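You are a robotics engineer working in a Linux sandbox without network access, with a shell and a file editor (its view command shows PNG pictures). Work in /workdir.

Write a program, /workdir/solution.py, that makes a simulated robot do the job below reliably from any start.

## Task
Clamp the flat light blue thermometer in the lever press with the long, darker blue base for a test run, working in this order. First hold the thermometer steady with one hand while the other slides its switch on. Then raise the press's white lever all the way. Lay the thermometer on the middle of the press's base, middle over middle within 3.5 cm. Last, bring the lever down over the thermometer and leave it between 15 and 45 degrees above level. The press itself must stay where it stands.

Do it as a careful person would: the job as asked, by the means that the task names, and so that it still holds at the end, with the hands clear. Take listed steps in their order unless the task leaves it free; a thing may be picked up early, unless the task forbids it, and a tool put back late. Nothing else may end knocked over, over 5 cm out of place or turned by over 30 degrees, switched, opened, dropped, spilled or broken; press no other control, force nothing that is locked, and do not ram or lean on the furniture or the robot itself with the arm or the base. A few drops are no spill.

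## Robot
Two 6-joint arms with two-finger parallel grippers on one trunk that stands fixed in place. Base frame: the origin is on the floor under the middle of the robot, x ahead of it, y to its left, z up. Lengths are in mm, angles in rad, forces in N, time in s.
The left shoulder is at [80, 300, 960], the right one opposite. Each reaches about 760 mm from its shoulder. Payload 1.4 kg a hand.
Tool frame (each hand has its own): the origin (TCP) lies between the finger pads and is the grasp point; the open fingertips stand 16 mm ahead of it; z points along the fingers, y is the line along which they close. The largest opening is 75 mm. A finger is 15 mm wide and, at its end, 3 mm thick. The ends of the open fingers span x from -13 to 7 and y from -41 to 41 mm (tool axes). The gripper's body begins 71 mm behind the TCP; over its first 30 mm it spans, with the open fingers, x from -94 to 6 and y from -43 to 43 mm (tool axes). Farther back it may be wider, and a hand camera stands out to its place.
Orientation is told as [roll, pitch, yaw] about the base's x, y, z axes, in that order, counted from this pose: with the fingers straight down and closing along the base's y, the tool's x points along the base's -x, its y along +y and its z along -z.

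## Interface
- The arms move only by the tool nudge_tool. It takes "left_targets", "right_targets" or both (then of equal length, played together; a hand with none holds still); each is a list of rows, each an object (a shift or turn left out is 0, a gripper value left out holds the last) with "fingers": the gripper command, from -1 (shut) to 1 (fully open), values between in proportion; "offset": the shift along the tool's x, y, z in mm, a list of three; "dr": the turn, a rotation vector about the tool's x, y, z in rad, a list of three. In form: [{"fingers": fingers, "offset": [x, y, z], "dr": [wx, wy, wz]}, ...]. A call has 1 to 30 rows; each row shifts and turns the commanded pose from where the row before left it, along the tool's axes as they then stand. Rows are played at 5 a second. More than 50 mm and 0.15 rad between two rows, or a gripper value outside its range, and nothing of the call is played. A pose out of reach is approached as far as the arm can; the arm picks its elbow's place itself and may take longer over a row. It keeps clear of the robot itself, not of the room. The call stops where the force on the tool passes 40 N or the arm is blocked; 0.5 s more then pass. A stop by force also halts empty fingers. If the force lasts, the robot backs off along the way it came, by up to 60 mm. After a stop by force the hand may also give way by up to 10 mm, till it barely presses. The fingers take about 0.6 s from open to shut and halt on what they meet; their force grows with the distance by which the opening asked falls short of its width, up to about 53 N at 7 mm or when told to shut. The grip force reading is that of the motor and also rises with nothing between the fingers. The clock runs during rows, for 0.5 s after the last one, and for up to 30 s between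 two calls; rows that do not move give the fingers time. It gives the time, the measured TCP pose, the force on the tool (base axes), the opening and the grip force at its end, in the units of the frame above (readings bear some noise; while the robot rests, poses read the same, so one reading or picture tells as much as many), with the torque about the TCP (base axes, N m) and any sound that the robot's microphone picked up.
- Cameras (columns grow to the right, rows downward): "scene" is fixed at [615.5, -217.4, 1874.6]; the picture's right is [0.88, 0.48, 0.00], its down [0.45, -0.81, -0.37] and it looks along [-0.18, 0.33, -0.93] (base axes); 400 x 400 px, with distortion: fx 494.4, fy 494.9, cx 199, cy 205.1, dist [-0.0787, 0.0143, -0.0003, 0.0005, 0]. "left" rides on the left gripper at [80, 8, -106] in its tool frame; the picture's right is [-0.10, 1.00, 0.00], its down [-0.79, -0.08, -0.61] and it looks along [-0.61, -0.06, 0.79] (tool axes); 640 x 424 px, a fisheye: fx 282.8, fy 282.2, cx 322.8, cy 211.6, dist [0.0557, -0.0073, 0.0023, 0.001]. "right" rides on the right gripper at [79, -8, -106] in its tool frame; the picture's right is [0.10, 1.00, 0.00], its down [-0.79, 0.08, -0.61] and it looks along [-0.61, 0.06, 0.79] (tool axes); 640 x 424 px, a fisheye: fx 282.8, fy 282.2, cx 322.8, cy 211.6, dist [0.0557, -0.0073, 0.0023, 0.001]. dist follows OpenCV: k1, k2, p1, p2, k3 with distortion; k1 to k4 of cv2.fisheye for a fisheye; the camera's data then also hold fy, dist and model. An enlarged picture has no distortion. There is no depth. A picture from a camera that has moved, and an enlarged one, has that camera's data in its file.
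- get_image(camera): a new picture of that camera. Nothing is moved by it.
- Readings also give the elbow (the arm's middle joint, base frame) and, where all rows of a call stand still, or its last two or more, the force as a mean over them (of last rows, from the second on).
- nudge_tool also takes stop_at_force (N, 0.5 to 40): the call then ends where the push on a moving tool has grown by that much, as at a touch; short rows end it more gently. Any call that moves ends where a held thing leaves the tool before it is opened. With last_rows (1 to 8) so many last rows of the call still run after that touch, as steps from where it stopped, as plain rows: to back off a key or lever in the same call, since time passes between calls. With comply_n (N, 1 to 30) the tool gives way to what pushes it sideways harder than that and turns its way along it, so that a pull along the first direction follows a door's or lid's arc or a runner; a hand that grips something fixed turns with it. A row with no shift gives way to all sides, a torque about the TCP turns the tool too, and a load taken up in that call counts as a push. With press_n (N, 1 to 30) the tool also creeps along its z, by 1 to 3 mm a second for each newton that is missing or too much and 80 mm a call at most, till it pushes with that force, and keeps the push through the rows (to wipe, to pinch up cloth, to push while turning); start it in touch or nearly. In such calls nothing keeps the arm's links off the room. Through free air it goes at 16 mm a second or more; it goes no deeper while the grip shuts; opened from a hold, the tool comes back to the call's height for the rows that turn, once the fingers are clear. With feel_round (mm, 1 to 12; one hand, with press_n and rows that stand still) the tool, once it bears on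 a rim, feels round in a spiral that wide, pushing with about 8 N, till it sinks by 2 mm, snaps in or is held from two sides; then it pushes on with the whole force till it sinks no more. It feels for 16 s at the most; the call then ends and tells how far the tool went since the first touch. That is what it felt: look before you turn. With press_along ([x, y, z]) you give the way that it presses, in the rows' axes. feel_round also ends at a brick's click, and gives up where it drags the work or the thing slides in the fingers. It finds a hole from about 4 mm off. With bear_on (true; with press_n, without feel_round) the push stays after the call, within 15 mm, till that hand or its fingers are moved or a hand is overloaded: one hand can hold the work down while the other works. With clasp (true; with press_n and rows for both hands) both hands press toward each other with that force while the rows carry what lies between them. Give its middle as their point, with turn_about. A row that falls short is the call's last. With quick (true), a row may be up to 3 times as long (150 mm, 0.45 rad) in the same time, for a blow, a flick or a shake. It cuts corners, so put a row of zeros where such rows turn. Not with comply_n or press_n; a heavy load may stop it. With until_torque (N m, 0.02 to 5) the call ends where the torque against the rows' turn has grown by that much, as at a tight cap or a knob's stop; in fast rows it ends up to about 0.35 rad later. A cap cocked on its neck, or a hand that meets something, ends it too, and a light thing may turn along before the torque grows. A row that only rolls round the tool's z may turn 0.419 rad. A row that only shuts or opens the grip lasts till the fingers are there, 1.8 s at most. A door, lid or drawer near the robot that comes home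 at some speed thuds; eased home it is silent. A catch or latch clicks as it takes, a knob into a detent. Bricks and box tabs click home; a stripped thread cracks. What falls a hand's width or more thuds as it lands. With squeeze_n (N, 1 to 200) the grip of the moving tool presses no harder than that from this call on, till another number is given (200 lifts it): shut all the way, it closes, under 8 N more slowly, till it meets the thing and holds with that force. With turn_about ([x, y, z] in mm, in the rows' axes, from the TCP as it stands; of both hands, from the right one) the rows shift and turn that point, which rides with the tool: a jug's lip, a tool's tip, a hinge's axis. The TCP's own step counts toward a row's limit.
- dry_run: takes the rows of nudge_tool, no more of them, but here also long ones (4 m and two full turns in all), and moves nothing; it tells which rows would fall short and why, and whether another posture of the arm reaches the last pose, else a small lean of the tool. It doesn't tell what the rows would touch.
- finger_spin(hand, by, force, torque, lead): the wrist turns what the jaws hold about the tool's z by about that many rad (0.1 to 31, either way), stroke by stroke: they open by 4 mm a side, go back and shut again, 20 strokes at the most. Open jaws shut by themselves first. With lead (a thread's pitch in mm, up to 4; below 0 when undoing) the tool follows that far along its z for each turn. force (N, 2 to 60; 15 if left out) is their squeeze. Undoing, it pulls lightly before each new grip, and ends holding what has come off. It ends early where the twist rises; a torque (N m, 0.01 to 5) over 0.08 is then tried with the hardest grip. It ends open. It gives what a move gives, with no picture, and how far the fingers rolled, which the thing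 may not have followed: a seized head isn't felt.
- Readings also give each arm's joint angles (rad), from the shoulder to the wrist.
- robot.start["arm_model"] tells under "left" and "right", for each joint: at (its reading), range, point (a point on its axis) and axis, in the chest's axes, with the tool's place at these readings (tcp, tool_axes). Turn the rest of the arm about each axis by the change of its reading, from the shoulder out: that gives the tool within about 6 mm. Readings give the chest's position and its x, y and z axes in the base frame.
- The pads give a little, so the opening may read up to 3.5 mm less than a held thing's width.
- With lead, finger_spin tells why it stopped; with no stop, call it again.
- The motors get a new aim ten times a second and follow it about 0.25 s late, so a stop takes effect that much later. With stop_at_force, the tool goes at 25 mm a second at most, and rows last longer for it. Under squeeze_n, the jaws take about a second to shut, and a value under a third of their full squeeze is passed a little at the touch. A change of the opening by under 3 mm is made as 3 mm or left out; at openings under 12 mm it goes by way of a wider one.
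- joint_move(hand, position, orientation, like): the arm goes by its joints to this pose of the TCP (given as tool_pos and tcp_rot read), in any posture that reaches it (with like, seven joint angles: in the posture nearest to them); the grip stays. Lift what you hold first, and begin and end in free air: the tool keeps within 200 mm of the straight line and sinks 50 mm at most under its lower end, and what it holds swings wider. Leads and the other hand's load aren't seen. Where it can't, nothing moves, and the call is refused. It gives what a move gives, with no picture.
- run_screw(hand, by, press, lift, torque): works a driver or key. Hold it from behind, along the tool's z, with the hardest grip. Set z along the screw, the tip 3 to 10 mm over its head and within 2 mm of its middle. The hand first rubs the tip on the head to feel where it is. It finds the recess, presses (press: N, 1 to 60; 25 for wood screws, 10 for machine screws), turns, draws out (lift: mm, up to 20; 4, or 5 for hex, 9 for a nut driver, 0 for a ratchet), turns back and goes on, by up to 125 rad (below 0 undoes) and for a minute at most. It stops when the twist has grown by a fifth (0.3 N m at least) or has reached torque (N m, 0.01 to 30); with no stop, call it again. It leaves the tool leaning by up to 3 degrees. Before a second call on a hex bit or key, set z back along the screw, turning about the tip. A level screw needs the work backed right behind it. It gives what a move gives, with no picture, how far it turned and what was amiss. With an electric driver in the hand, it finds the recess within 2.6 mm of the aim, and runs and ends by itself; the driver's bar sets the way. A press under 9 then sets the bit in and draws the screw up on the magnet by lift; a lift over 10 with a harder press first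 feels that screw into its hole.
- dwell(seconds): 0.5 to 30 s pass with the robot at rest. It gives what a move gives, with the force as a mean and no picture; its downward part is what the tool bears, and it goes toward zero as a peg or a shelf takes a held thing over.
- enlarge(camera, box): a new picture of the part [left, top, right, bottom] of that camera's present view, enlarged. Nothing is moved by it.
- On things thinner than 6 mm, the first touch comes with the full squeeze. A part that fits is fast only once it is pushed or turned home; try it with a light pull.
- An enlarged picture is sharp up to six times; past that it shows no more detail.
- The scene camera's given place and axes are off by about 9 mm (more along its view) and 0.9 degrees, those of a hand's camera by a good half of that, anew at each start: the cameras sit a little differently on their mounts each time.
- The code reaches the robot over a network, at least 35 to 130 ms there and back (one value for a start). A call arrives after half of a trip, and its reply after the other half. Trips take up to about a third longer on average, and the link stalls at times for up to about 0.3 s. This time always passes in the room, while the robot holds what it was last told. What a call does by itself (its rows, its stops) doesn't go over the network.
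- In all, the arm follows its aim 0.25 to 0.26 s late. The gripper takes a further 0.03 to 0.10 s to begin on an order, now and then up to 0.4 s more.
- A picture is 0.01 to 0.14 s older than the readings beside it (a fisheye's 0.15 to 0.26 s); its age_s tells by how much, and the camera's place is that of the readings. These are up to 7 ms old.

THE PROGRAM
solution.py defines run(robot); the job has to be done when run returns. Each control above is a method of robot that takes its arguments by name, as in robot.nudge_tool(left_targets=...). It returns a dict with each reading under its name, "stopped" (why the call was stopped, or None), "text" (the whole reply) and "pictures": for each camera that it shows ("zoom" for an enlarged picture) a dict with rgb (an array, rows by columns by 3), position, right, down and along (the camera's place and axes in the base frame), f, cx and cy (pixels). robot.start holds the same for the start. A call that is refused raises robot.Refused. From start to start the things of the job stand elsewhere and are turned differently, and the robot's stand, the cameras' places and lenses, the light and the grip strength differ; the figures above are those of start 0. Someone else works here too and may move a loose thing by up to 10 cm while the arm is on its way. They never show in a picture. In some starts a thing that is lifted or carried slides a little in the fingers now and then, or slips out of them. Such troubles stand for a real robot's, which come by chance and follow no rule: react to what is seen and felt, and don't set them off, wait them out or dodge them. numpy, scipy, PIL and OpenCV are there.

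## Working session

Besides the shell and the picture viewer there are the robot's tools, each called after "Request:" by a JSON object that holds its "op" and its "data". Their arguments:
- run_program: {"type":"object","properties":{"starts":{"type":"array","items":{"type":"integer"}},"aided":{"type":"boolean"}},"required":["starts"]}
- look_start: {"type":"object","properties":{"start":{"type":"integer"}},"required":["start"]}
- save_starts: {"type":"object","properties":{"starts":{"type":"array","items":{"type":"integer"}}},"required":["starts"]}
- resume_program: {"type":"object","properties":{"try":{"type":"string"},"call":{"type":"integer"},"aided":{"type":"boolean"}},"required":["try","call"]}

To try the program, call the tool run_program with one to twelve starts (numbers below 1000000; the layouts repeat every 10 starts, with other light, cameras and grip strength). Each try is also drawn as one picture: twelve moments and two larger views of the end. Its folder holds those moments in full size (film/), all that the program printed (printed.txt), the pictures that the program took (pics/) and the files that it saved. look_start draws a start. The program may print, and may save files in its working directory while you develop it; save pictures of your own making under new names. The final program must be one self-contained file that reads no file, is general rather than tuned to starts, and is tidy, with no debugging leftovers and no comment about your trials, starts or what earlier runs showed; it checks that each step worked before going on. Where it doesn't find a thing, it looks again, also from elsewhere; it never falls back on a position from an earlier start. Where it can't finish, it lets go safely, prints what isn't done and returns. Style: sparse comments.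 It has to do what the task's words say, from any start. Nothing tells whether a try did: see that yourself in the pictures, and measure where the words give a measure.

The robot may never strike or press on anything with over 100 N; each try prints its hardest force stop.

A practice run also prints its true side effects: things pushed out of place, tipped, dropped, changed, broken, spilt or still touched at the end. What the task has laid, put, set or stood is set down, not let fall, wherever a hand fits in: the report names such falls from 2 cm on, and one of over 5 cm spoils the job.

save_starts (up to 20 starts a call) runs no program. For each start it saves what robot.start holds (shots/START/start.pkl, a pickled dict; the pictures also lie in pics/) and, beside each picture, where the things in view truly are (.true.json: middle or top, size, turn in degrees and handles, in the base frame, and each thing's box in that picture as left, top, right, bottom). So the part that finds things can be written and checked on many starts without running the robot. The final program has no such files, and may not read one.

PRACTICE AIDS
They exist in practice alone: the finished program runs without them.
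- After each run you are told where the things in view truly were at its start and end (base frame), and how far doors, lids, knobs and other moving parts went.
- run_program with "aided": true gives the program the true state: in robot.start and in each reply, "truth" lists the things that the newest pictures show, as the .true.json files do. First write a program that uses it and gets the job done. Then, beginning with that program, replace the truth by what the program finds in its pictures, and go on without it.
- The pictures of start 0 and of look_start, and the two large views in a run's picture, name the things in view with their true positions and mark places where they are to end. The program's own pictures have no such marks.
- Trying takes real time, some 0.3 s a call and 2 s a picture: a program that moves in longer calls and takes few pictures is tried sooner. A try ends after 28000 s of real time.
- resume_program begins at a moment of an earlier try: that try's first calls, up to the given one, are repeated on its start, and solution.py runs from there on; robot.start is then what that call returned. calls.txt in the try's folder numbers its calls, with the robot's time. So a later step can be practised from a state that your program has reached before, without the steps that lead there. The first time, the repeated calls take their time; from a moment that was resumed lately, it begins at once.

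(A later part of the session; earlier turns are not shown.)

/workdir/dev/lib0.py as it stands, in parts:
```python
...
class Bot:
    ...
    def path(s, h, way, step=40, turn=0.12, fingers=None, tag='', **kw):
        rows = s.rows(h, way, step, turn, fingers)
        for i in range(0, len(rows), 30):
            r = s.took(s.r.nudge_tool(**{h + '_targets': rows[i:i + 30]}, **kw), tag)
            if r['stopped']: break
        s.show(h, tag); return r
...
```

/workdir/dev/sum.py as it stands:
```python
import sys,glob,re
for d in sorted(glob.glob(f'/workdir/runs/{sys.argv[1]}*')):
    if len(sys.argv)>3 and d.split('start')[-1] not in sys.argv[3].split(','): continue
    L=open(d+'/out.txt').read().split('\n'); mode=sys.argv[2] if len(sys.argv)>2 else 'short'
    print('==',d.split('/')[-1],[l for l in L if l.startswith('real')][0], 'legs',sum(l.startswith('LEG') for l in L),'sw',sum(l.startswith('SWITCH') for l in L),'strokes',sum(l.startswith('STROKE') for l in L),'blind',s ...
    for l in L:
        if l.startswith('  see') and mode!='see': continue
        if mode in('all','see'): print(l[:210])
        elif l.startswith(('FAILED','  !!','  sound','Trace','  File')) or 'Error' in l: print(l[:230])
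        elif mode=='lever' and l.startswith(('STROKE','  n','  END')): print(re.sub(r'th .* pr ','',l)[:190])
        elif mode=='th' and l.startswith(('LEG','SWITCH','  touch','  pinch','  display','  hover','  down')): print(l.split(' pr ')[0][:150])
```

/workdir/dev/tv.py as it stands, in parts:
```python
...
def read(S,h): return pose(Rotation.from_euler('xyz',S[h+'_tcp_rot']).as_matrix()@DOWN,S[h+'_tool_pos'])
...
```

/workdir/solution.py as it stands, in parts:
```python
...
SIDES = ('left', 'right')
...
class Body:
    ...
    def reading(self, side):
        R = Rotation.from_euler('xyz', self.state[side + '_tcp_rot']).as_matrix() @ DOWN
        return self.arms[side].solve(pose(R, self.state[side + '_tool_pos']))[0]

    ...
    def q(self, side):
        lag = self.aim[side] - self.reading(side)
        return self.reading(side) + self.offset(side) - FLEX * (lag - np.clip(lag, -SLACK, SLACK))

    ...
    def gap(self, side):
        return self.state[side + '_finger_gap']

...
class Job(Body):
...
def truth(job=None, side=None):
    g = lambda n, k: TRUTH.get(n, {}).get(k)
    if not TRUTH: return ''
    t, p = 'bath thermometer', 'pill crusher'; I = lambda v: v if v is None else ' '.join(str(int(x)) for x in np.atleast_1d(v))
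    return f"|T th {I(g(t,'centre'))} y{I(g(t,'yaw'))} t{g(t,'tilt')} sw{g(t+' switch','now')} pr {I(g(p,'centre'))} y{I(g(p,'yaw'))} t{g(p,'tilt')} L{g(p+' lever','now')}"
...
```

```bash
cd /workdir && cat src/c_see.py src/f_thermo.py
```

```text
# ---------------------------------------------------------------- seeing

class View:
    """A picture, with the arm's joint angles if it is a hand camera's."""

    def __init__(self, picture, side='scene', arm=None, q=None):
        self.side, self.q = side, q
        axes = np.column_stack([picture['right'], picture['down'], picture['along']])
        self.given = pose(Rotation.from_matrix(axes).as_matrix(), picture['position'])
        self.mount = None if arm is None else inv(arm.tool(q)) @ self.given
        self.focal = np.array([picture['f'], picture.get('fy') or picture['f']])
        self.centre = np.array([picture['cx'], picture['cy']])
        self.dist, self.fisheye = picture.get('dist'), picture.get('model') == 'fisheye'
        rgb = np.asarray(picture['rgb'], np.float32) + 10
        blue, light = np.log(rgb[..., 2] / rgb[..., 0]), np.log(rgb.mean(2))
        self.maps = {'blue': blue, 'white': light - blue, 'dark': -0.5 * light,
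                     'green': np.log(rgb[..., 1] / rgb[..., 0])}
        rows, cols = np.indices(blue.shape)
        self.clear = np.pad(np.ones_like(blue)[2:-2, 2:-2], 2)
        if self.fisheye:
            self.clear[np.hypot(cols - self.centre[0], rows - self.centre[1]) > 320] = 0

    def pixels(self, points):
        k, xy, z = self.dist, points[..., :2], points[..., 2]
        if self.fisheye:
            r = np.maximum(norm(xy), 1e-9)
            t = np.minimum(np.arctan2(r, z), 1.5)
            scale = t * np.polyval([*k[3::-1], 1], t * t) / r
        else:
            scale = 1 / np.maximum(z, 1)
            if k is not None:
                scale = scale * np.polyval([k[1], k[0], 1], np.minimum(dot(xy, xy) * scale ** 2, 1))
        return xy * scale[..., None] * self.focal + self.centre

    def at(self, image, uv):
        lookup = uv.astype(np.float32).reshape(len(uv), -1, 2)
        return cv2.remap(image, lookup, None, cv2.INTER_LINEAR).reshape(uv.shape[:-1])

    def shows(self, uv):
        return self.at(self.clear, uv) > 0.99

    def hide(self, centres, radii):
        for c, r in zip(centres, radii):
            if c[2] > r / 2:
                u, v = self.pixels(c)
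                size = self.focal[0] * np.arcsin(min(1, r / norm(c)))
                cv2.circle(self.clear, (int(u), int(v)), int(1.1 * size + 2), 0, -1)

    def find_edges(self, M, edges, colours, reach):
        """For each model edge point the strongest edge across it, within reach pixels."""
        uv, out, along = (self.pixels(carry(M, edges[:, 0] + 0.1 * d)) for d in (0, edges[:, 1], edges[:, 2]))
        n = unit((along - uv)[:, ::-1] * [1, -1])
        n *= np.sign(dot(out - uv, n))[:, None]
        steps = np.arange(-reach - 3, reach + 3.01, 0.5)
        lines = uv[:, None] + steps[:, None] * n[:, None]
        profile = sum((colours == c)[:, None] * self.at(self.maps[c], lines) for c in set(colours))
        profile = cv2.GaussianBlur(profile, (0, 1), 1.6)
        drop, steps = (profile[:, :-4] - profile[:, 4:])[:, 4:-4], steps[6:-6]
        j = (drop * np.exp(-0.5 * (steps / (1.2 * reach)) ** 2))[:, 1:-1].argmax(1) + 1
        a, b, c = (drop[np.arange(len(j)), j + d] for d in (-1, 0, 1))
        found = uv + (steps[j] + 0.5 * np.clip(0.5 * (a - c) / np.minimum(a - 2 * b + c, -1e-6), -1, 1))[:, None] * n
        shown = self.shows(uv)
        return found, n, shown & self.shows(found) & (b > 0.09) & (b >= a) & (b >= c), shown


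# What is estimated: the errors of the arms and cameras, the counter's height and the two things.
JOINTS = {'left': np.r_[0:6], 'right': np.r_[12:18]}
MOUNT = {'left': np.r_[6:12], 'right': np.r_[18:24], 'scene': np.r_[24:30]}
TOP, LEVER = 30, 34
THING = {'press': np.r_[31:35], 'thermometer': np.r_[35:41]}
ARM_DOUBT = np.r_[rad([0.6, 1.2, 1.5, 3, 2, 2]), [0.007] * 3, 4.5, 3, 5.5]
ARM_DRIFT = rad([0.1, 0.2, 0.25, 0.4, 0.3, 0.3])
MAP = np.meshgrid(np.arange(200, 850, 5), np.arange(-550, 550, 5), indexing='ij')
MARKS = np.array([[(bx, y, 22), (ox, y, 22)] for bx, ox in ((-17, -35), (-17, 5), (25, 5), (-48, -35))
                  for y in (-9, 0, 9)] + [[(25, 0, 22), (42, 0, 22)]], float)


class World:
    """Kalman filter fed by fitting the things' outlines to pictures."""

    def __init__(self, arms, top):
        self.arms, self.switch = arms, 0
        self.x = np.zeros(41)
        self.x[TOP] = top
        self.P = np.diag(np.r_[ARM_DOUBT, ARM_DOUBT, [0.011] * 3, 7, 7, 12, 40, np.ones(10)] ** 2)

    @property
    def top(self):
        return self.x[TOP]

    def joint(self, kind):
        return np.clip(self.x[LEVER], 0, LEVER_UP) if kind == 'press' else self.switch

    def thing(self, kind, x=None):
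        x = self.x if x is None else x
        v = np.moveaxis(x[..., THING[kind]], -1, 0)
        T = shift(v[0], v[1], x[..., TOP]) @ turn(z=v[2])
        return T if kind == 'press' else T @ shift(z=v[3]) @ turn(v[4], v[5])

    def camera(self, view, x=None):
        x = self.x if x is None else x
        e = x[..., MOUNT[view.side]]
        mount = view.given if view.side == 'scene' else view.mount
        T = pose(rot(e[..., :3]) @ mount[:3, :3], place(mount) + e[..., 3:])
        return T if view.side == 'scene' else self.arms[view.side].tool(view.q + x[..., JOINTS[view.side]]) @ T

    def doubt(self, index, spread, value=None):
        """Forget what was known of these numbers."""
        self.P[index, :] = self.P[:, index] = 0
        self.P[index, index] = np.square(spread)
        if value is not None:
            self.x[index] = value

    def put(self, T, loose=False):
        """Expect the thermometer near T, lying flat unless loose."""
        tilt = rotvec(turn(z=-heading(T)) @ T)[:2]
        value = [*place(T)[:2], heading(T), *((place(T)[2] - self.top, *tilt) if loose else (0, 0, 0))]
        self.doubt(THING['thermometer'], [40, 40, 0.3, *((8, 0.12, 0.12) if loose else (0.2, 0.003, 0.003))], value)

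    def relative(self, view, kind, x):
        if kind == 'fingers':
            return inv(self.camera(view, x)) @ self.arms[view.side].tool(view.q + x[..., JOINTS[view.side]])
        return inv(self.camera(view, x)) @ self.thing(kind, x)

    def edges(self, kind, x, eye):
        """A thing's outline, allowing for the other thing before or behind it."""
        joint = {'press': x[LEVER], 'thermometer': self.switch}
        edges, colours, moving = outline(kind, joint.pop(kind), eye)
        other, = joint
        points = carry(inv(self.thing(other, x)) @ self.thing(kind, x), np.vstack([eye, edges[:, 0] + edges[:, 1]]))
        entry = np.array([ray_entry(box, points[0], points[1:]) for box in parts(other, joint[other])])
        if kind == 'thermometer':
            colours = np.where((colours == 'blue') & np.isfinite(entry[0]), 'white', colours)
        shown = (entry[1:5].min(0) if kind == 'thermometer' else entry[0]) > 1
        return edges[shown], colours[shown], moving[shown]

    def fit(self, view, kind, guess, reach_mm, gap=75):
        """Share of the outline that fits, number of fitting points, and the updated state."""
        index = MOUNT[view.side]
        if kind != 'fingers':
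            index = np.r_[index, JOINTS.get(view.side, []), TOP, THING[kind]].astype(int)
        prior = self.P[np.ix_(index, index)]
        prior_inv, probe = inv(prior), np.minimum(np.sqrt(np.diag(prior)), 0.1) / 100
        x, lead = self.x.copy(), guess
        pixel = view.focal[0] / max(norm(place(self.relative(view, kind, guess))), 140)
        noise = max(0.7, 0.45 * pixel)
        for reach in np.maximum(np.array([1, 0.6, 0.4, 0.25, 0.15]) * reach_mm * pixel, 3):
            M = self.relative(view, kind, lead)
            if kind == 'fingers':
                edges = finger_outline(gap)
                colours, moving = np.full(len(edges), 'dark'), np.zeros(len(edges), bool)
            else:
                edges, colours, moving = self.edges(kind, lead, place(inv(M)))
            if len(edges) < 25:
                return 0, 0, None
            found, n, ok, shown = view.find_edges(M, edges, colours, reach)
            if ok.sum() < 25:
                return 0, 0, None
            on_lever = carry(inv(lever_frame(lead[LEVER])), edges[ok, 0])

            def misfit(x):
                points = np.where(moving[ok, None], carry(lever_frame(x[..., LEVER]), on_lever), edges[ok, 0])
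                return dot(view.pixels(carry(self.relative(view, kind, x), points)) - found[ok], n[ok])

            soft = max(noise, reach / 5)
            x, r = lead.copy(), misfit(lead)
            for _ in range(4):
                nearby = np.tile(x, (len(index), 1))
                nearby[np.arange(len(index)), index] += probe
                slope = (misfit(nearby) - r) / probe[:, None]
                weighted = slope / (soft ** 2 + r ** 2) / 2
                info = weighted @ slope.T + prior_inv
                x[index] -= np.linalg.solve(info, weighted @ r + prior_inv @ (x - self.x)[index])
                r = misfit(x)
            lead = x
        good = (np.abs(r) < 1.6 * noise).sum()
        gain = self.P[:, index] @ prior_inv
        state = self.x + gain @ (x - self.x)[index], self.P - gain @ (prior - inv(info)) @ gain.T
        return good / max(shown.sum(), 1), good, state

    def search(self, view, kind, radius, turns, count=3):
        """States with the thing where its colours match best around its expected place."""
        T, camera, step = self.thing(kind), self.camera(view), 3
        n, pad = int(radius / step), 42
        xs = np.arange(-n - pad, n + pad + 1) * step
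        layers, peaks = {}, []

        def window(colour, p):
            z = round(p[2] / 6) * 6
            if z not in layers:
                layers[z] = view.pixels(carry(inv(camera), place(T) + vec(xs[:, None], xs, z)))
            if (colour, z) not in layers:
                layers[colour, z] = np.where(view.shows(layers[z]), view.at(view.maps[colour], layers[z]), np.nan)
            i, j = np.rint(p[:2] / step).astype(int) + pad
            return layers[colour, z][i:i + 2 * n + 1, j:j + 2 * n + 1]

        for a in turns:
            R = turn(z=a) @ pose(T[:3, :3])
            eye = (place(camera) - place(T)) @ R[:3, :3]
            edges, colours, _ = outline(kind, self.joint(kind), eye, 10)
            edges, colours = edges[colours != 'dark'], list(colours[colours != 'dark'])
            pairs = edges[:, :1] + np.array([[-4], [4]]) * edges[:, 1:2]
            if kind == 'thermometer':
                pairs, colours = np.concatenate([pairs, MARKS]), colours + ['blue'] * len(MARKS)
            score = 0
            for k, ((p, q), colour) in enumerate(zip(carry(R, pairs), colours)):
                contrast = np.clip(window(colour, p) - window(colour, q), -0.3, 0.3)
                if kind == 'thermometer' and k < len(edges):  # bluer than the counter, less so than the press
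                    contrast = np.maximum(contrast, -0.6 * contrast)
                score = score + np.where(np.isnan(contrast), 0, contrast - 0.1)
            i, j = np.unravel_index(score.argmax(), score.shape)
            peaks.append((score[i, j], (i - n) * step, (j - n) * step, a))
        guesses = []
        for _, *move in sorted(peaks, reverse=True):
            x = self.x.copy()
            x[THING[kind][:3]] += move
            if len(guesses) < count and all(norm((x - g)[THING[kind][:3]] * [1, 1, 80]) > 15 for g in guesses):
                guesses.append(x)
        return guesses

    def adopt(self, view, kind, guesses, needed, reach=8, gap=75):
        """Take over the best fit from these guesses, if it is good enough."""
        share, good, state = max((self.fit(view, kind, g, reach, gap) for g in guesses), key=lambda f: f[0] * f[1])
        if share < needed or good < 40:
            return False
        self.x, self.P = state[0], (state[1] + state[1].T) / 2
        return True

    def see(self, view, kind, radius=0, swing=0, needed=0.55):
        """Update from a picture; the thing may be radius mm and swing rad off."""
        if view.side != 'scene':
            self.P[JOINTS[view.side], JOINTS[view.side]] += ARM_DRIFT ** 2
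        self.P[THING[kind][:3], THING[kind][:3]] += np.square([0.4, 0.4, 0.003])
        guesses = [self.x]
        if radius:
            guesses += self.search(view, kind, radius, np.linspace(-swing, swing, int(swing / rad(2)) | 1))
        if kind == 'thermometer' and swing > np.pi / 2:
            guesses += [g + np.pi * (np.arange(len(g)) == THING[kind][2]) for g in guesses[1:]]
        return self.adopt(view, kind, guesses, needed)

    def see_lever(self, view):
        self.doubt(LEVER, 1)
        guesses = np.tile(self.x, (15, 1))
        guesses[1:, LEVER] = np.linspace(0, LEVER_UP, 14)
        return self.adopt(view, 'press', guesses, 0.6)

    def see_fingers(self, view, gap):
        guesses = [self.x.copy() for _ in range(7)]
        for g, move in zip(guesses[1:], np.vstack([np.eye(3), -np.eye(3)])):
            g[MOUNT[view.side][3:]] += 7 * move
        return self.adopt(view, 'fingers', guesses, 0.55, 10, gap)

    def sample(self, view, colour, points):
        uv = view.pixels(carry(inv(self.camera(view)), points))
        return np.where(view.shows(uv), view.at(view.maps[colour], uv), np.nan)

    def display_contrast(self, view):
        patch = vec(*grid(np.arange(0, 10.5), np.arange(-12, 12.5)), 22.3)
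        dark = self.sample(view, 'dark', carry(self.thing('thermometer'), patch))
        return 2 * np.subtract(*np.percentile(dark, [92, 30]))

    def bare_counter(self, view):
        """Which cells of the map look like the counter around the two things."""
        points = vec(*MAP, self.top)
        look = np.dstack([self.sample(view, colour, points) for colour in ('blue', 'green', 'dark')])
        look = cv2.medianBlur(np.nan_to_num(look, nan=9), 5)
        press, body = (distance(parts(kind, 0), self.thing(kind), points) for kind in THING)
        usual = np.median(look[np.abs(np.minimum(press, body) - 35) < 15], 0)
        return (np.abs(look - usual) < [0.08, 0.06, 0.17]).all(-1) | (body < 22)


# ---------------------------------------------------------------- planning the thermometer

BODY_GAP, PINCH_GAP, CARRY_HEIGHT, HOVER, LEG_COST = 60, 56, 14, 30, 2.0
FOOTPRINT = vec(*grid([-46, -23, 0, 23, 46], [-13, 13]), 11)  # balls of radius 11


def grasps(along=(-30, 0, 16, 33)):
    """Grips across the thermometer's width, in its own frame, and their costs."""
    x, roll, pitch, flip = grid(along, rad([-10, 0, 10]), rad(np.arange(-45, 46, 15)), [0, np.pi])
    F = turn(x=roll) @ turn(y=pitch) @ pose(DOWN) @ turn(z=flip) @ shift(4, 0, -9)
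    balls = hand_balls(BODY_GAP)[PADS]
    lowest = (carry(F, balls[:, :3])[..., 2] - balls[:, 3]).min(-1)
    return shift(x, 0, np.where(roll, -0.5, 2) - lowest) @ F, 0.8 * pitch ** 2 + np.abs(x) / 70 + 5 * np.abs(roll)


def pinches():
    """Rolled grips with one finger low at the body's side and the other's tip behind the switch."""
    pitch, flip = grid(rad(np.arange(-50, 51, 5)), [0, np.pi])
    F = turn(x=rad(25)) @ turn(y=pitch) @ pose(DOWN) @ turn(z=flip)
    corners = carry(F, vec([6, -11], np.cos(flip)[:, None] * PINCH_GAP / 2, 16))
    low, middle = corners[np.arange(len(F)), corners[..., 2].argmin(1)], corners.mean(1)
    x = middle[:, 0] + 0.6 * np.minimum(np.abs(pitch) / rad(30), 1) * (low[:, 0] - middle[:, 0])
    return shift(-35 - x, 19.5 - low[:, 1], 26.5 - low[:, 2]) @ F, 1.5 * pitch ** 2


def reach(body, side, X, grips, gap, margin=0):
    """Joint angles and cost of each grip with the thermometer at each of the poses X."""
    arm, T = body.arms[side], X[:, None] @ grips[0]
    q, ok = arm.solve(T)
    ok &= arm.solve(shift(z=HOVER + 6) @ T)[1] & (q[..., 2] > 0.25)
    room = body.room(side, q[ok], gap, {'press': body.scene()['press']}, touch=['counter'])
    awkward = 2 * np.maximum(0.7 - q[ok, 2], 0) + 4 * np.maximum(0.35 - arm.room(q[ok]), 0) + 0.3 * q[ok, 4] ** 2
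    cost = np.full(ok.shape, np.inf)
    cost[ok] = np.where(room > margin, awkward + np.maximum(1 - room / 20, 0), np.inf)
    return q, cost + grips[1] + 0.5 * body.whim(len(grips[1]))


def switch_options(body, X):
    """For each pose the cost of working the switch there, with the holding hand and the two grips."""
    hold, pinch = grasps([33]), pinches()
    hands = [(carry(G, hand_balls(gap)[:, :3]) + [500, 0, 1000], hand_balls(gap)[:, 3])
             for G, gap in ((hold[0][:, None], 44), (pinch[0][None], PINCH_GAP))]
    space = apart(*hands)
    pair = np.where(space > 0, np.maximum(1 - space / 15, 0), np.inf)
    best = [(np.inf,)] * len(X)
    for holder in SIDES:
        qh, ch = reach(body, holder, X, hold, BODY_GAP)
        qp, cp = reach(body, OTHER[holder], X, pinch, PINCH_GAP)
        total = ch[:, :, None] + cp[:, None] + pair
        for i in np.flatnonzero(np.isfinite(total).any((1, 2))):
            h, p = np.unravel_index(total[i].argmin(), pair.shape)
            arms = arm_balls(body.arms[holder], qh[i, h], 44), arm_balls(body.arms[OTHER[holder]], qp[i, p], PINCH_GAP)
            if total[i, h, p] < best[i][0] and apart(*arms) > 0:
                best[i] = (total[i, h, p], holder, hold[0][h], pinch[0][p])
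    return best


def work_spots(body):
    """Free places on the counter for the thermometer, and their costs."""
    x, y, a = grid(np.arange(body.front + 15, body.back, 22), np.arange(-330, 331, 33), rad(np.arange(0, 360, 20)))
    X = shift(x, y, body.world.top) @ turn(z=a)
    points = carry(X, FOOTPRINT)
    cells = [np.clip((points[..., k] - MAP[k].min()) // 5, 0, MAP[k].shape[k] - 1).astype(int) for k in (0, 1)]
    free = 5 * cv2.distanceTransform(np.uint8(body.bare), cv2.DIST_L2, 5)[cells[0], cells[1]].min(1) - 11
    gap = distance(*body.scene(0)['press'], points).min(1) - 11
    ok = (points[..., 0].min(1) > body.front - 15) & (points[..., 0].max(1) < body.back) & (gap > 30)
    cost = 2.5 * np.maximum(1 - gap / 110, 0) + 10 * np.maximum(1 - free / 25, 0) + np.maximum(body.front + 50 - x, 0) / 100
    return X[ok], cost[ok]


def beds(body):
    """Places on the middle of the press's base: flat across it if may be, else resting on its ring."""
    a = rad(np.arange(0, 360, 10))
    across = np.abs(np.sin(a))
    flat = across > 0.85
    x, z = np.where(flat, 35 - 49 / np.maximum(across, 0.85), -10), np.where(flat, 0, 4)
    return body.world.thing('press') @ shift(x, 0, BASE_TOP + z) @ turn(z=a), np.where(flat, 6 * (1 - across), 7)


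def carry_way(body, side, G, start, goal):
    """Joint angles that carry the thermometer low and level from start to goal, or None."""
    arm, press, rng = body.arms[side], body.scene()['press'], body.rng
    first, last = (np.r_[place(T)[:2], 80 * heading(T)] for T in (start, goal))
    ends = np.tile([first, last], (300, 1, 1))
    ends[:, 1, 2] = first[2] + 80 * wrap((last - first)[2] / 80)
    ends[3::4, 1, 2] -= 160 * np.pi * np.sign(ends[0, 1, 2] - first[2])
    ways = np.array([[1, 0], [0.8, 0.2], [0.2, 0.8], [0, 1]]) @ ends
    ways[:, 1:3] += np.linspace(0, 1, 300)[:, None, None] * (rng.normal(0, 80, (300, 1, 3)) + rng.normal(0, 45, (300, 2, 3)))
    x, y, a = np.array([resample(way, 24) for way in ways]).transpose(2, 0, 1)
    X = shift(x, y, max(start[2, 3], goal[2, 3]) + CARRY_HEIGHT) @ turn(z=a / 80)
    q, ok = arm.solve(X @ G)
    ok = ok.all(1) & (np.abs(np.diff(q, axis=1)).max((1, 2)) < 0.6) & (x.min(1) > min(body.front, first[0]) - 10)
    X, q, points = X[ok], q[ok], carry(X[ok], FOOTPRINT)
    room = np.minimum(body.room(side, q, 44, {'press': press}) + 2, distance(*press, points).min(-1) - 13)
    room = np.minimum(room, np.maximum(body.back, points[:, :1, :, 0].max(-1)) + 5 - points[..., 0].max(-1))
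    cost = norm(np.diff(ways[ok], axis=1)).sum(1) - 15 * np.minimum(room, 15).mean(1)
    free = np.flatnonzero(room.min(1) > 0)
    return q[free[cost[free].argmin()]] if len(free) else None


def plan_leg(body, goals, goal_cost, stay=np.inf):
    """Hand, grip and place of the first of up to three moves to the cheapest goal; None if staying is cheaper."""
    spots, spot_cost = work_spots(body)
    start, grips = body.world.thing('thermometer'), grasps()
    X, end = np.concatenate([goals, spots]), np.r_[goal_cost, np.full(len(spots), np.inf)]
    options = {side: reach(body, side, np.concatenate([start[None], X]), grips, BODY_GAP) for side in SIDES}
    cost = np.hstack([options[side][1] for side in SIDES])
    q = np.hstack([options[side][0] for side in SIDES])
    value = end
    for _ in range(2):
        onward = (cost[1:] + (cost[1:] + value[:, None]).min(0)).min(1) + LEG_COST
        value = np.minimum(end, onward + np.r_[np.full(len(goals), np.inf), 0.5 * spot_cost])
    total = cost[0] + cost[1:] + value[:, None] + LEG_COST + 0.15 * norm(q[1:] - q[0])
    total[norm(q[1:] - q[0]) < 0.15] += 3
    for _ in range(40):
        i, j = np.unravel_index(total.argmin(), total.shape)
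        if total[i, j] >= stay:
            break
        side, G = SIDES[j // len(grips[0])], grips[0][j % len(grips[0])]
        if carry_way(body, side, G, start, X[i]) is not None:
            plan_leg.info = total[i, j], cost[0, j], cost[1 + i, j], value[i], i < len(goals)
            return side, G, X[i]
        total[i, j] = np.inf
        total[i] += 0.3
        total[:, j] += 0.3
    if np.isinf(stay):
        raise Failed('the thermometer is out of reach')
    return None


def plan_switch(body):
    """A move that brings the thermometer to a better place, or else None, and the grips for switching it here."""
    here, = switch_options(body, body.world.thing('thermometer')[None])
    spots, cost = work_spots(body)
    cost = cost + [option[0] for option in switch_options(body, spots)]
    best = np.argsort(cost)[:150]
    return plan_leg(body, spots[best], cost[best], here[0]), here[1:]
```

```bash
cd /workdir && python dev/sum.py 017 see 205 | sed -n '/^STROKE/,$p' | cut -c1-200; cat dev/flex.py; cat dev/off.py
```

```text
STROKE 0.0 [(80, 19.6, 'r')] N 24.0 gz [-0.3 -0.2 -0.9] hz [-0.5 -0.8 -0.4]
  see 84 right press True (0.73, 90) moved [-1.1 -6.4  7.3] [ 0.4  0.1 -0.7] at [541.5 147.6 876. ] 104.9 j0.1
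  see 86 right press True (0.76, 75) moved [-2.   0.6 -2.1] [ 0.4  0.3 -0.4] at [541.3 147.1 875.8] 104.6 j0.1
  approach right True
FAILED the right hand did not get to the press |T th 500 -203 891 y-171 t0 sw13.0 pr 542 139 910 y104 t0 L-0.0
  see 95 scene press True (0.96, 200) moved [-22.3   0.3   0. ] [-0.  -0.  -1.4] at [545.8 126.7 875.8] 103.3 j0.1
  see 95 scene press True (0.96, 199) moved [ 0. -0.  0.] [-0. -0.  0.] at [545.7 126.6 875.8] 103.3 j0.1
  see 96 scene therm True (0.92, 120) moved [ 0.1 -0.2  0.5] [ 0.  -0.1 -0.1] at [ 500.4 -217.2  875.9] -82.1 j0.1
STROKE 0.09 [(10, 19.9, 'l'), (80, 19.6, 'r')] N 20.0 gz [ 0.3 -0.5 -0.8] hz [-0.4 -0.7 -0.6]
  see 99 left press True (0.92, 108) moved [  9.8 -24.   -3.6] [0.5 0.2 2.6] at [565.9 127.3 873.5] 102.6 j0.1
  see 101 left press True (0.83, 94) moved [ 0.1 -2.6 -0.2] [-0.1 -0.   0.4] at [564.3 128.1 872.3] 102.8 j0.1
  approach left True
  hold [-43.6   5.9  14.6 -41.7   5.1  15.9] [-1.2, 0.2, 20.3]
  see 110 right press False (0.0, 0) moved [-0. -0. -0.] [ 0. -0. -0.] at [564.3 128.1 872.3] 102.8 j0.1
  see 112 right press False (0.0, 0) moved [0. 0. 0.] [-0.  0.  0.] at [564.3 128.1 872.3] 102.8 j0.1
  approach right False
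  !! 121 ['left hand out of reach, approached as far as the arm can: row 8 (row 8: the arm would meet the other arm; short by 13.0 mm and 0.035 rad)']
  !! 122 ['left hand out of reach, approached as far as the arm can: row 1 (row 1: the arm would meet the other arm; short by 10.0 mm and 0.0 rad)']
FAILED the grip missed the lever |T th 500 -203 891 y-171 t0 sw13.0 pr 542 139 910 y104 t0 L0.0
  see 125 scene press True (0.97, 202) moved [1.7 1.6 0. ] [-0.  -0.  -0.5] at [562.4 129.4 872.3] 102.3 j0.1
  see 125 scene press True (0.96, 200) moved [-0.  0.  0.] [-0. -0.  0.] at [562.4 129.3 872.2] 102.3 j0.1
  see 127 scene therm True (0.88, 115) moved [-0.  -0.   0.1] [ 0. -0.  0.] at [ 516.1 -214.3  872.3] -82.1 j0.1
STROKE 0.1 [(10, 17.8, 'r'), (80, 19.6, 'r')] N 20.0 gz [-0.5 -0.2 -0.8] hz [-0.2 -0.8 -0.6]
  see 131 right press True (0.64, 78) moved [ 4.9 17.6  0.6] [0.8 0.6 1.2] at [556.7 126.7 869. ] 102.5 j0.1
  see 133 right press True (0.65, 81) moved [-0.9  0.3 -0.8] [ 0.1 -0.4 -0.1] at [556.6 126.  869.5] 102.5 j0.1
  approach right True
  hold [-22.4   7.   12.5 -19.7   8.1  14.5] [-1.7, -2.4, 19.5]
  !! 141 ['stopped in row 20 (right hand): the force on the tool passed its limit at 46 N (the readings are from after the stop) (forearm on the other arm); the commanded pose is now the measured one'
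  !! 142 ['left hand out of reach, approached as far as the arm can: row 1 (row 1: joint 4 at its end (1 is at the shoulder); short by 21.0 mm and 0.105 rad)']
  !! 144 ['left hand out of reach, approached as far as the arm can: row 1 (row 1: joint 4 at its end (1 is at the shoulder); short by 12.0 mm and 0.0 rad)']
FAILED the left hand was held up on its way |T th 500 -203 891 y-171 t0 sw13.0 pr 566 93 910 y105 t0 L0.5
  !! 146 ['left hand out of reach, approached as far as the arm can: row 1 (row 1: joint 4 at its end (1 is at the shoulder); short by 18.0 mm and 0.105 rad)']
  !! 147 ['left hand out of reach, approached as far as the arm can: row 1 (row 1: joint 4 at its end (1 is at the shoulder); short by 19.0 mm and 0.105 rad)']
FINAL |T th 500 -203 891 y-171 t0 sw13.0 pr 566 93 910 y105 t0 L0.4
real 406.68 cpu 40.27

import pickle, sys
run_dir='/workdir/runs/015_start6'
src=open(run_dir+'/solution.py').read().split('# ---- dev hooks')[0]
exec(src)
np.set_printoptions(precision=1,suppress=True,linewidth=220)
L=[e for e in pickle.load(open(run_dir+'/log.pkl','rb')) if e[0]!='see']
TR={}
class Done(Exception): pass
class Rep:
    start=L[0][2]; i=0
    def __getattr__(s,k):
        def f(**kw):
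            s.i+=1
            if s.i>99: raise Done
            assert L[s.i][0]==k,(s.i,k)
            for t in L[s.i][2].get('truth') or []: TR[t['name']]=t
            return L[s.i][2]
        return f
def say(*a): pass
def truth(): return ''
rec=[]
_view=Job.view
def view(s,side,*a):
    v=_view(s,side,*a)
    if side!='scene':
        rec.append(dict(i=s.robot.i,side=side,view=v,x=s.world.x.copy(),P=s.world.P.copy(),read={k:s.reading(k) for k in SIDES},aim=dict(s.aim),tr=pickle.loads(pickle.dumps(TR)),ft={k:(s.state[k+'_ft_force'],s.state[k+'_ft_torque']) for k in SIDES}))
    return v
Job.view=view
try: run(Rep())
except Done: pass
arms={k:Arm(Rep.start,k) for k in SIDES}
for r in rec: r['view']=r['view'].__dict__
pickle.dump((rec,{k:a.__dict__ for k,a in arms.items()}),open('/tmp/flex.pkl','wb'))
for r in rec:
    print(r['i'],r['side'][0],'lagL',deg(r['aim']['left']-r['read']['left']),'lagR',deg(r['aim']['right']-r['read']['right']))
print(rec[-1]['tr']['pill crusher'],rec[-1]['tr']['pill crusher lever'])
import pickle,glob,time,json,sys
exec(''.join(open(f).read() for f in sorted(glob.glob('/workdir/src/[a-f]_*.py'))))
np.set_printoptions(precision=1,suppress=True,linewidth=200)
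LAY={0:(591,-47,572,123,-22),1:(540,-86,572,193,-64),2:(473,-78,489,163,134),3:(559,-109,555,36,13),4:(505,-115,488,40,-72),5:(545,-128,542,139,104),6:(535,-257,541,2,29),7:(545,-65,514,56,22),8:(628,-113,609,78,35),9:(445,-59,480,98,57)}
class Fake:
    start=pickle.load(open('/workdir/shots/3/start.pkl','rb'))
def body(l,th=None,lever=0):
    b=Body(Fake); w=b.world; w.x[TOP]=880; w.x[THING['press']]=[l[2],l[3],rad(l[4]),lever]; w.x[THING['thermometer']]=[l[0],l[1],0,0,0,0]
    c=np.vstack([carry(w.thing('press'),vec(*grid([-100,100],[-40,40]),0)),carry(w.thing('thermometer'),vec(*grid([-55,55],[-22,22]),0))])
    b.front,b.back=c[:,0].min(),c[:,0].max()+15
    if th is not None: w.put(th(w),True)
    return b
def desc(b,plan):
    h,H,N,G,style,end=plan; T=b.world.thing('press')@H; z=T[:3,2]; c=carry(H,fingertip(H)[None])[0]
    return f"hold {h[0]} at {c[:2]} head {deg(np.arctan2(z[1],z[0])):.0f} lean {deg(np.arccos(-z[2])):.0f} N {N} grip z {G[:3,2]}"
if __name__=='__main__':
  for k,l in LAY.items():
    t0=time.time(); b=body(l,lambda w:shift(500,-260,880))
    if len(sys.argv)<2: p=plan_stroke(b,0,LEVER_UP,22); print(k,'UP',[(int(a),float(v),h[0]) for a,v,h in plan_stroke.info],desc(b,p),round(time.time()-t0,1))
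    b=body(l,lambda w:w.thing('press')@shift(-15,0,14)@turn(z=1.57),LEVER_UP); p=plan_stroke(b,LEVER_UP,rad(33),22); print(k,'  DN',[(int(a),float(v),h[0]) for a,v,h in plan_stroke.info],desc(b,p))
```

```bash
cd /workdir && ls runs/017_start205 runs/017_start205/film; sed -n '100,150p' runs/017_start205/calls.txt | cut -c1-160
```

```text
runs/017_start205:
calls.txt
film
film.png
log.pkl
out.txt
pics
printed.txt
solution.py

runs/017_start205/film:
00_0s.png
01_6s.png
02_25s.png
03_41s.png
04_64s.png
05_81s.png
06_91s.png
07_113s.png
08_141s.png
09_169s.png
10_203s.png
11_229s.png
100 156.4 s nudge_tool
101 156.6 s get_image
102 157.9 s nudge_tool
103 158.7 s nudge_tool
104 159.7 s nudge_tool
105 160.6 s nudge_tool
106 161.6 s nudge_tool
107 164.0 s nudge_tool
108 165.8 s nudge_tool
109 169.3 s nudge_tool
110 169.4 s get_image
111 170.6 s nudge_tool
112 170.7 s get_image
113 171.8 s nudge_tool
114 172.6 s nudge_tool
115 173.4 s nudge_tool
116 174.2 s nudge_tool
117 175.0 s nudge_tool
118 177.1 s nudge_tool
119 178.7 s nudge_tool
120 179.9 s nudge_tool
121 182.1 s nudge_tool
122 182.9 s nudge_tool
123 188.3 s nudge_tool
124 192.0 s nudge_tool
125 192.1 s enlarge
126 193.6 s nudge_tool
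127 193.7 s enlarge
128 194.8 s nudge_tool
129 203.1 s nudge_tool
130 208.0 s nudge_tool
131 208.1 s get_image
132 209.0 s nudge_tool
133 209.1 s get_image
134 210.4 s nudge_tool
135 211.2 s nudge_tool
136 212.0 s nudge_tool
137 212.8 s nudge_tool
138 214.1 s nudge_tool
139 216.3 s nudge_tool
140 218.1 s nudge_tool
141 222.7 s nudge_tool
142 223.6 s nudge_tool
143 225.0 s nudge_tool
144 225.8 s nudge_tool
145 227.2 s nudge_tool
146 228.0 s nudge_tool
147 228.9 s nudge_tool
```

```bash
cd /workdir && python dev/sum.py 017 see 205 | sed -n '1,/^STROKE/p' | cut -c1-200; ls runs/017_start205/pics; cat dev/mos.py
```

```text
== 017_start205 real 406.68 cpu 40.27 legs 1 sw 1 strokes 3 blind 5 Not done: raising the lever, laying the thermometer on the base, lowering the lever (the left hand was held up on its way).
  see 0 left finge True (0.92, 72) 
  see 0 right finge True (0.9, 70) 
  see 3 scene press True (0.95, 197) moved [-1.1  1.6 -2. ] [-0.1 -0.3 -0.6] at [545.9 126.2 881.5] 103.4 j0.1
  see 3 scene press True (0.97, 202) moved [ 0.  -0.  -0.1] [-0.  -0.1  0. ] at [545.8 125.1 881. ] 103.4 j0.1
  see 5 scene therm True (0.89, 118) moved [-0.5 -1.9 -0.5] [ 0.1 -0.  -0.7] at [ 546.4 -143.9  880.4] -0.7 j0.1
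  see 8 left press True (0.97, 143) moved [ 30.1   8.1 -19.4] [ 5.3 -2.6  1.7] at [564.8 143.1 883.8] 104.8 j0.0
  see 8 left press True (0.97, 144) moved [ 0.   0.1 -0. ] [0.3 0.  0. ] at [566.5 143.3 884.7] 104.8 j-0.0
  see 11 right press True (0.92, 132) moved [ 5.9 18.6 -4.5] [-2.1  1.7  1.1] at [538.1 146.9 882.8] 105.3 j-0.0
  see 11 right press True (0.94, 134) moved [ 0. -0.  0.] [-0.1  0.  -0. ] at [537.9 147.  882.8] 105.3 j-0.0
  see 13 scene therm True (0.91, 120) moved [ 0.1  0.  -0.3] [ 0. -0. -0.] at [ 547.7 -143.5  882.6] -0.7 j-0.0
SURVEY |T th 545 -128 891 y-90 t0 sw0.0 pr 542 139 910 y104 t0 L-0.0
LEG right (-36,0,18 p-15 r0-) [ 487.9 -198.   882.6] -80.0
  see 16 right therm True (0.84, 111) moved [-7.2 20.7 -1.9] [-0.2 -0.3  2.3] at [ 538.3 -122.1  881.7] 2.3 j-0.0
  see 18 right therm True (0.83, 109) moved [2.1 0.3 0.1] [ 0.1 -0.3  0.1] at [ 538.8 -122.3  881.5] 2.6 j0.0
  see 23 right therm True (0.67, 89) moved [1.3 0.8 0.1] [-0.2 -0.2 -0.3] at [ 539.5 -121.   881.5] 2.4 j0.0
  straddle right [-1.  -1.5  1.1] 
  grasp 43.6 |T th 545 -128 891 y-90 t0 sw0.0 pr 542 139 910 y104 t0 L-0.0
  see 26 right therm True (0.78, 88) moved [ 0.7 -1.1 -1.3] [-1.4  0.6 -0.3] at [ 486.4 -199.9  889.4] -78.8 j0.0
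  hover 43.6 (-37,0,19 p-15 r-1-) |T th 495 -203 898 y-171 t1 sw0.0 pr 542 139 910 y104 t0 L-0.0
  see 34 right therm True (0.86, 114) moved [ 0.8 -2.2  0.3] [-0.9 -0.4  0.2] at [ 491.5 -198.9  881.8] -78.9 j-0.0
  down [-0.4  1.7  0. ] |T th 497 -204 891 y-171 t0 sw0.0 pr 542 139 910 y104 t0 L-0.0
SWITCH right (41,-1,21 p30 r9+) (-44,-12,29 p-48 r17-)
  see 37 right therm True (0.77, 99) moved [-4.4  3.6  0.2] [ 0.2  0.3 -0.6] at [ 493.9 -195.   881.5] -79.7 j-0.0
  see 39 right therm False (0.51, 66) moved [-0. -0.  0.] [0. 0. 0.] at [ 493.9 -195.   881.5] -79.7 j-0.0
  see 46 right therm False (0.4, 52) moved [-0.  0.  0.] [-0.  0.  0.] at [ 493.9 -195.   881.5] -79.7 j-0.0
  straddle right [0.4 1.4 3.8] 
  grasp 45.8 |T th 498 -203 891 y-171 t0 sw0.0 pr 542 139 910 y104 t0 L-0.0
  see 50 left therm True (0.74, 73) moved [15.8 32.3  3. ] [ 0.5 -0.1 -0.8] at [ 528.2 -203.5  880.8] -79.8 j-0.0
  see 52 left therm True (0.57, 55) moved [-2.  -3.3  2.4] [ 0.2 -0.1 -0.3] at [ 524.8 -202.2  880. ] -79.9 j-0.0
  see 57 left therm True (0.61, 43) moved [ 5.8 -2.1 -0.4] [-0.   0.  -1.5] at [ 524.  -208.1  880.1] -81.4 j-0.0
  see 60 left therm True (0.56, 62) moved [-4.6 -0.   0.6] [ 0.1 -0.1  1.7] at [ 522.8 -203.4  880. ] -79.7 j-0.0
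  see 64 left therm True (0.58, 40) moved [ 4.3  2.1 -1.5] [-0.1  0.3 -2.6] at [ 526.4 -208.   880. ] -82.2 j-0.0
  see 67 left therm True (0.6, 67) moved [-4.  -2.6  1.4] [ 0.2 -0.2  2.8] at [ 522.5 -203.7  880. ] -79.4 j-0.0
  see 72 left therm False (0.55, 41) moved [ 0.  0. -0.] [-0.  0.  0.] at [ 522.5 -203.7  880. ] -79.4 j-0.0
  straddle left [ 0.5 -0.7 -0.7] 
  touch 30.3 |T th 499 -203 891 y-171 t1 sw9.1 pr 542 139 910 y104 t0 L-0.0
  pinch 24 25.1 |T th 500 -203 892 y-171 t2 sw13.0 pr 542 139 910 y104 t0 L-0.0
  see 81 scene therm True (0.93, 123) moved [ 10.4 -23.2   0.4] [ 0.  -0.1 -2.2] at [ 502.  -216.8  880. ] -81.6 j-0.0
  display 0.93 |T th 500 -203 891 y-171 t0 sw13.0 pr 542 139 910 y104 t0 L-0.0
STROKE 0.0 [(80, 19.6, 'r')] N 24.0 gz [-0.3 -0.2 -0.9] hz [-0.5 -0.8 -0.4]
000_left.json
000_left.png
000_right.json
000_right.png
000_scene.json
000_scene.png
002_scene.json
002_scene.png
003_zoom.json
003_zoom.png
004_scene.json
004_scene.png
005_zoom.json
005_zoom.png
006_scene.json
006_scene.png
008_left.json
008_left.png
012_right.json
012_right.png
015_zoom.json
015_zoom.png
019_right.json
019_right.png
021_right.json
021_right.png
027_right.json
027_right.png
032_right.json
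032_right.png
041_right.json
041_right.png
045_right.json
045_right.png
047_right.json
047_right.png
055_right.json
055_right.png
061_left.json
061_left.png
063_left.json
063_left.png
069_left.json
069_left.png
072_left.json
072_left.png
076_left.json
076_left.png
080_left.json
080_left.png
086_left.json
086_left.png
098_zoom.json
098_zoom.png
102_right.json
102_right.png
104_right.json
104_right.png
115_zoom.json
115_zoom.png
116_zoom.json
116_zoom.png
120_left.json
120_left.png
122_left.json
122_left.png
133_right.json
133_right.png
135_right.json
135_right.png
150_zoom.json
150_zoom.png
152_zoom.json
152_zoom.png
157_right.json
157_right.png
159_right.json
159_right.png
import sys, glob, pickle, cv2, numpy as np
# mos.py RUNPREFIX cams [indices]
run = sorted(glob.glob(f'/workdir/runs/{sys.argv[1]}*'))[-1]
fs = [f for f in sorted(glob.glob(run + '/pics/*.png'))[3:] if any(c in f.split('/')[-1] for c in sys.argv[2].split(','))]
print(len(fs), [f.split('/')[-1][:-4] for f in fs])
if len(sys.argv) > 3: fs = [fs[int(i)] for i in sys.argv[3].split(',')]
ims = []
for f in fs:
    im = cv2.imread(f); s = 400 / im.shape[0]; im = cv2.resize(im, None, fx=s, fy=s, interpolation=cv2.INTER_AREA)
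    cv2.putText(im, f.split('/')[-1][:-4], (5, 20), 0, .6, (0, 255, 255), 2); ims.append(im)
rows = [[]]
for im in ims:
    if sum(i.shape[1] for i in rows[-1]) + im.shape[1] > 1620: rows.append([])
    rows[-1].append(im)
rows = [np.hstack(r) for r in rows]; W = max(r.shape[1] for r in rows)
cv2.imwrite('/tmp/a.png', np.vstack([np.pad(r, ((0, 0), (0, W - r.shape[1]), (0, 0))) for r in rows]))
```

View /workdir/runs/017_start205/film.png

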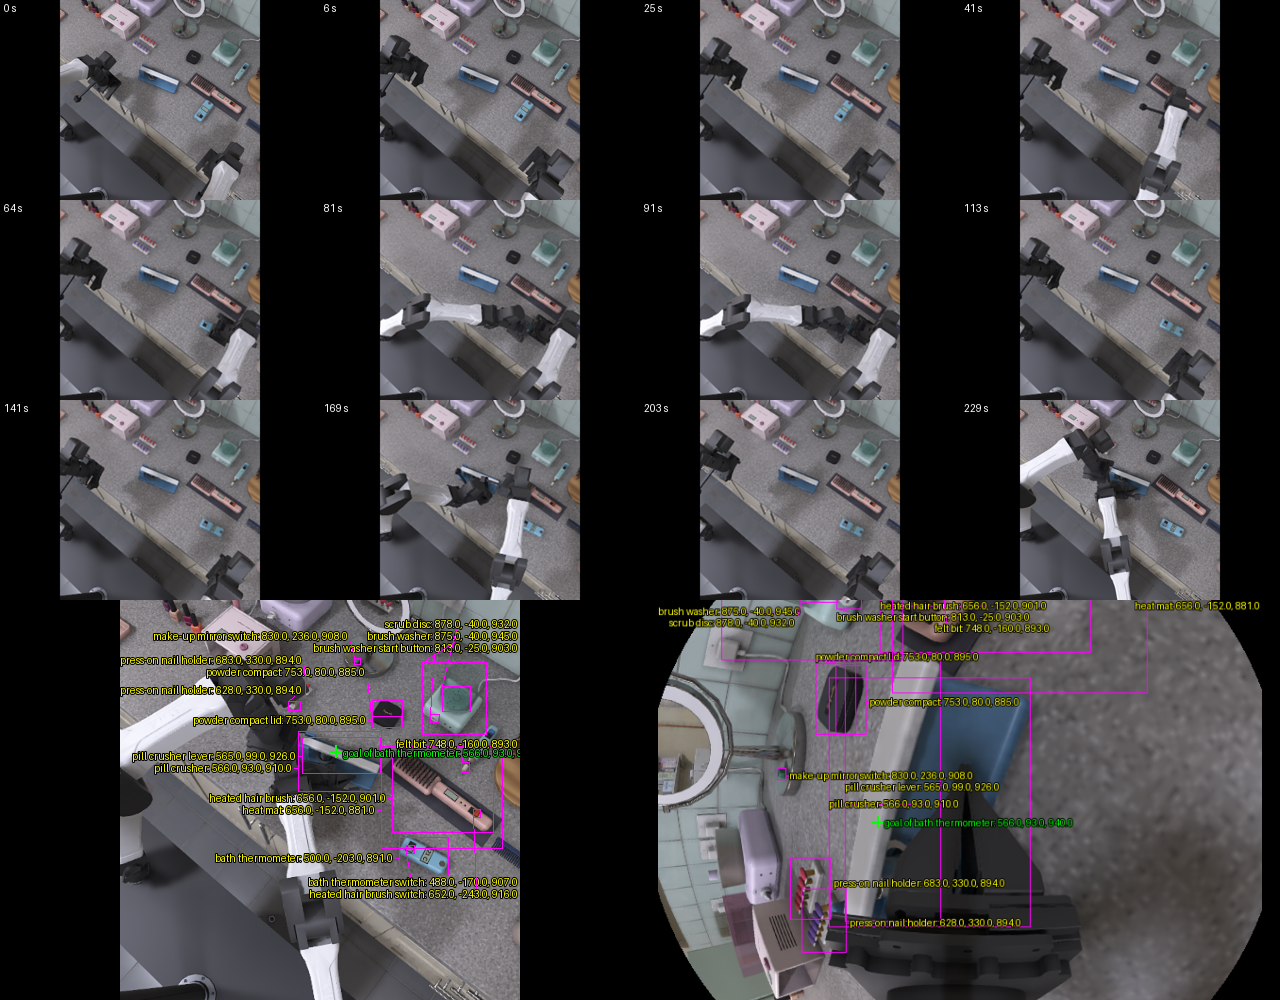

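```bash
cd /workdir && cat > dev/rep.py <<'EOF'
"""Deterministic replay of a run's log with its own solution.py:  from rep import load"""
import pickle, glob, numpy as np
class Done(BaseException): pass
def load(name):
    d = glob.glob(f'/workdir/runs/{name}')[0]
    g = {}
    exec(open(d + '/solution.py').read().split('# ---- dev hooks')[0], g)
    L = [e for e in pickle.load(open(d + '/log.pkl', 'rb')) if e[0] != 'see']
    TR = {}
    class Rep:
        start = L[0][2]; i = 0; log = L; truth = TR
        class Refused(Exception): pass
        def __getattr__(s, k):
            def f(**kw):
                s.i += 1
                if s.i >= len(L): raise Done
                assert L[s.i][0] == k, (s.i, k)
                for t in L[s.i][2].get('truth') or []: TR[t['name']] = t
                return L[s.i][2]
            return f
    for k in ('say', 'truth', 'show', 'rel', 'step', 'flush'): g[k] = lambda *a: ''
    np.set_printoptions(precision=1, suppress=True, linewidth=220)
    return g, Rep()
def play(g, r):
    try: g['run'](r)
    except Done: pass
EOF
cat > dev/r1.py <<'EOF'
import sys, pickle; sys.path.insert(0,'/workdir/dev')
from rep import *
n=sys.argv[1]
g,r=load(f'017_start{n}'); globals().update({k:v for k,v in g.items() if not k.startswith('__')})
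REC=[]
def rec(kind,job,**kw):
    REC.append(dict(kind=kind,i=r.i,x=job.world.x.copy(),aim=dict(job.aim),read={s:job.reading(s) for s in SIDES},q={s:job.q(s) for s in SIDES},gap={s:job.gap(s) for s in SIDES},
      ft={s:np.r_[job.state[s+'_ft_force'],job.state[s+'_ft_torque']] for s in SIDES},tr=pickle.loads(pickle.dumps({k:v for k,v in r.truth.items() if 'pill' in k or 'bath' in k})),**kw))
def step(job,lifter,effort,most,angle,astray,drift,press,G): rec('step',job,lifter=lifter,effort=effort,most=most,angle=angle,astray=astray,drift=drift,press=press,G=G)
g['step']=step
for name in ('line','settle'):
    def wrapm(name=name,f=getattr(Job,name)):
        def m(s,side,T,*a):
            rec(name+'0',s,side=side,T=T); ok=f(s,side,T,*a); rec(name,s,side=side,T=T,ok=ok,caller=sys._getframe(1).f_code.co_name); return ok
        setattr(Job,name,m)
    wrapm()
_send=Job.send
def send(s,*a,**k):
    ok=_send(s,*a,**k); rec('send',s,ok=ok,caller=sys._getframe(1).f_code.co_name,sides=list(a[0])); return ok
Job.send=send
_ps=g['plan_stroke']
def ps(b,*a):
    p=_ps(b,*a); rec('plan',b,plan=(p[0],p[1],p[2],p[3],tuple(p[4]),p[5])); return p
ps.info=[]
g['plan_stroke']=ps
play(g,r)
pickle.dump((REC,r.start),open(f'/tmp/rec{n}.pkl','wb'))
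EOF
(for n in 200 201 202 203; do OMP_NUM_THREADS=1 python dev/r1.py $n; done) & (for n in 204 205 207 208 209; do OMP_NUM_THREADS=1 python dev/r1.py $n; done); wait; ls -la /tmp/rec*.pkl
```

```text
Not done: raising the lever, laying the thermometer on the base, lowering the lever (the left hand was held up on its way).
Not done: raising the lever, laying the thermometer on the base, lowering the lever (the left hand was held up on its way).
Not done: lowering the lever (the lever did not give).
Not done: raising the lever, laying the thermometer on the base, lowering the lever (the press was not found).
-rw-r--r-- 1 agent agent 2757920 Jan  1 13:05 /tmp/rec200.pkl
-rw-r--r-- 1 agent agent 3465810 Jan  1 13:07 /tmp/rec201.pkl
-rw-r--r-- 1 agent agent 3135492 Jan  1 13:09 /tmp/rec202.pkl
-rw-r--r-- 1 agent agent 3015458 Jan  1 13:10 /tmp/rec203.pkl
-rw-r--r-- 1 agent agent 2767182 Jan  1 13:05 /tmp/rec204.pkl
-rw-r--r-- 1 agent agent 2464681 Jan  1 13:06 /tmp/rec205.pkl
-rw-r--r-- 1 agent agent 3202408 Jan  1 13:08 /tmp/rec207.pkl
-rw-r--r-- 1 agent agent 2911205 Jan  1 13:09 /tmp/rec208.pkl
-rw-r--r-- 1 agent agent 2714867 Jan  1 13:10 /tmp/rec209.pkl
```

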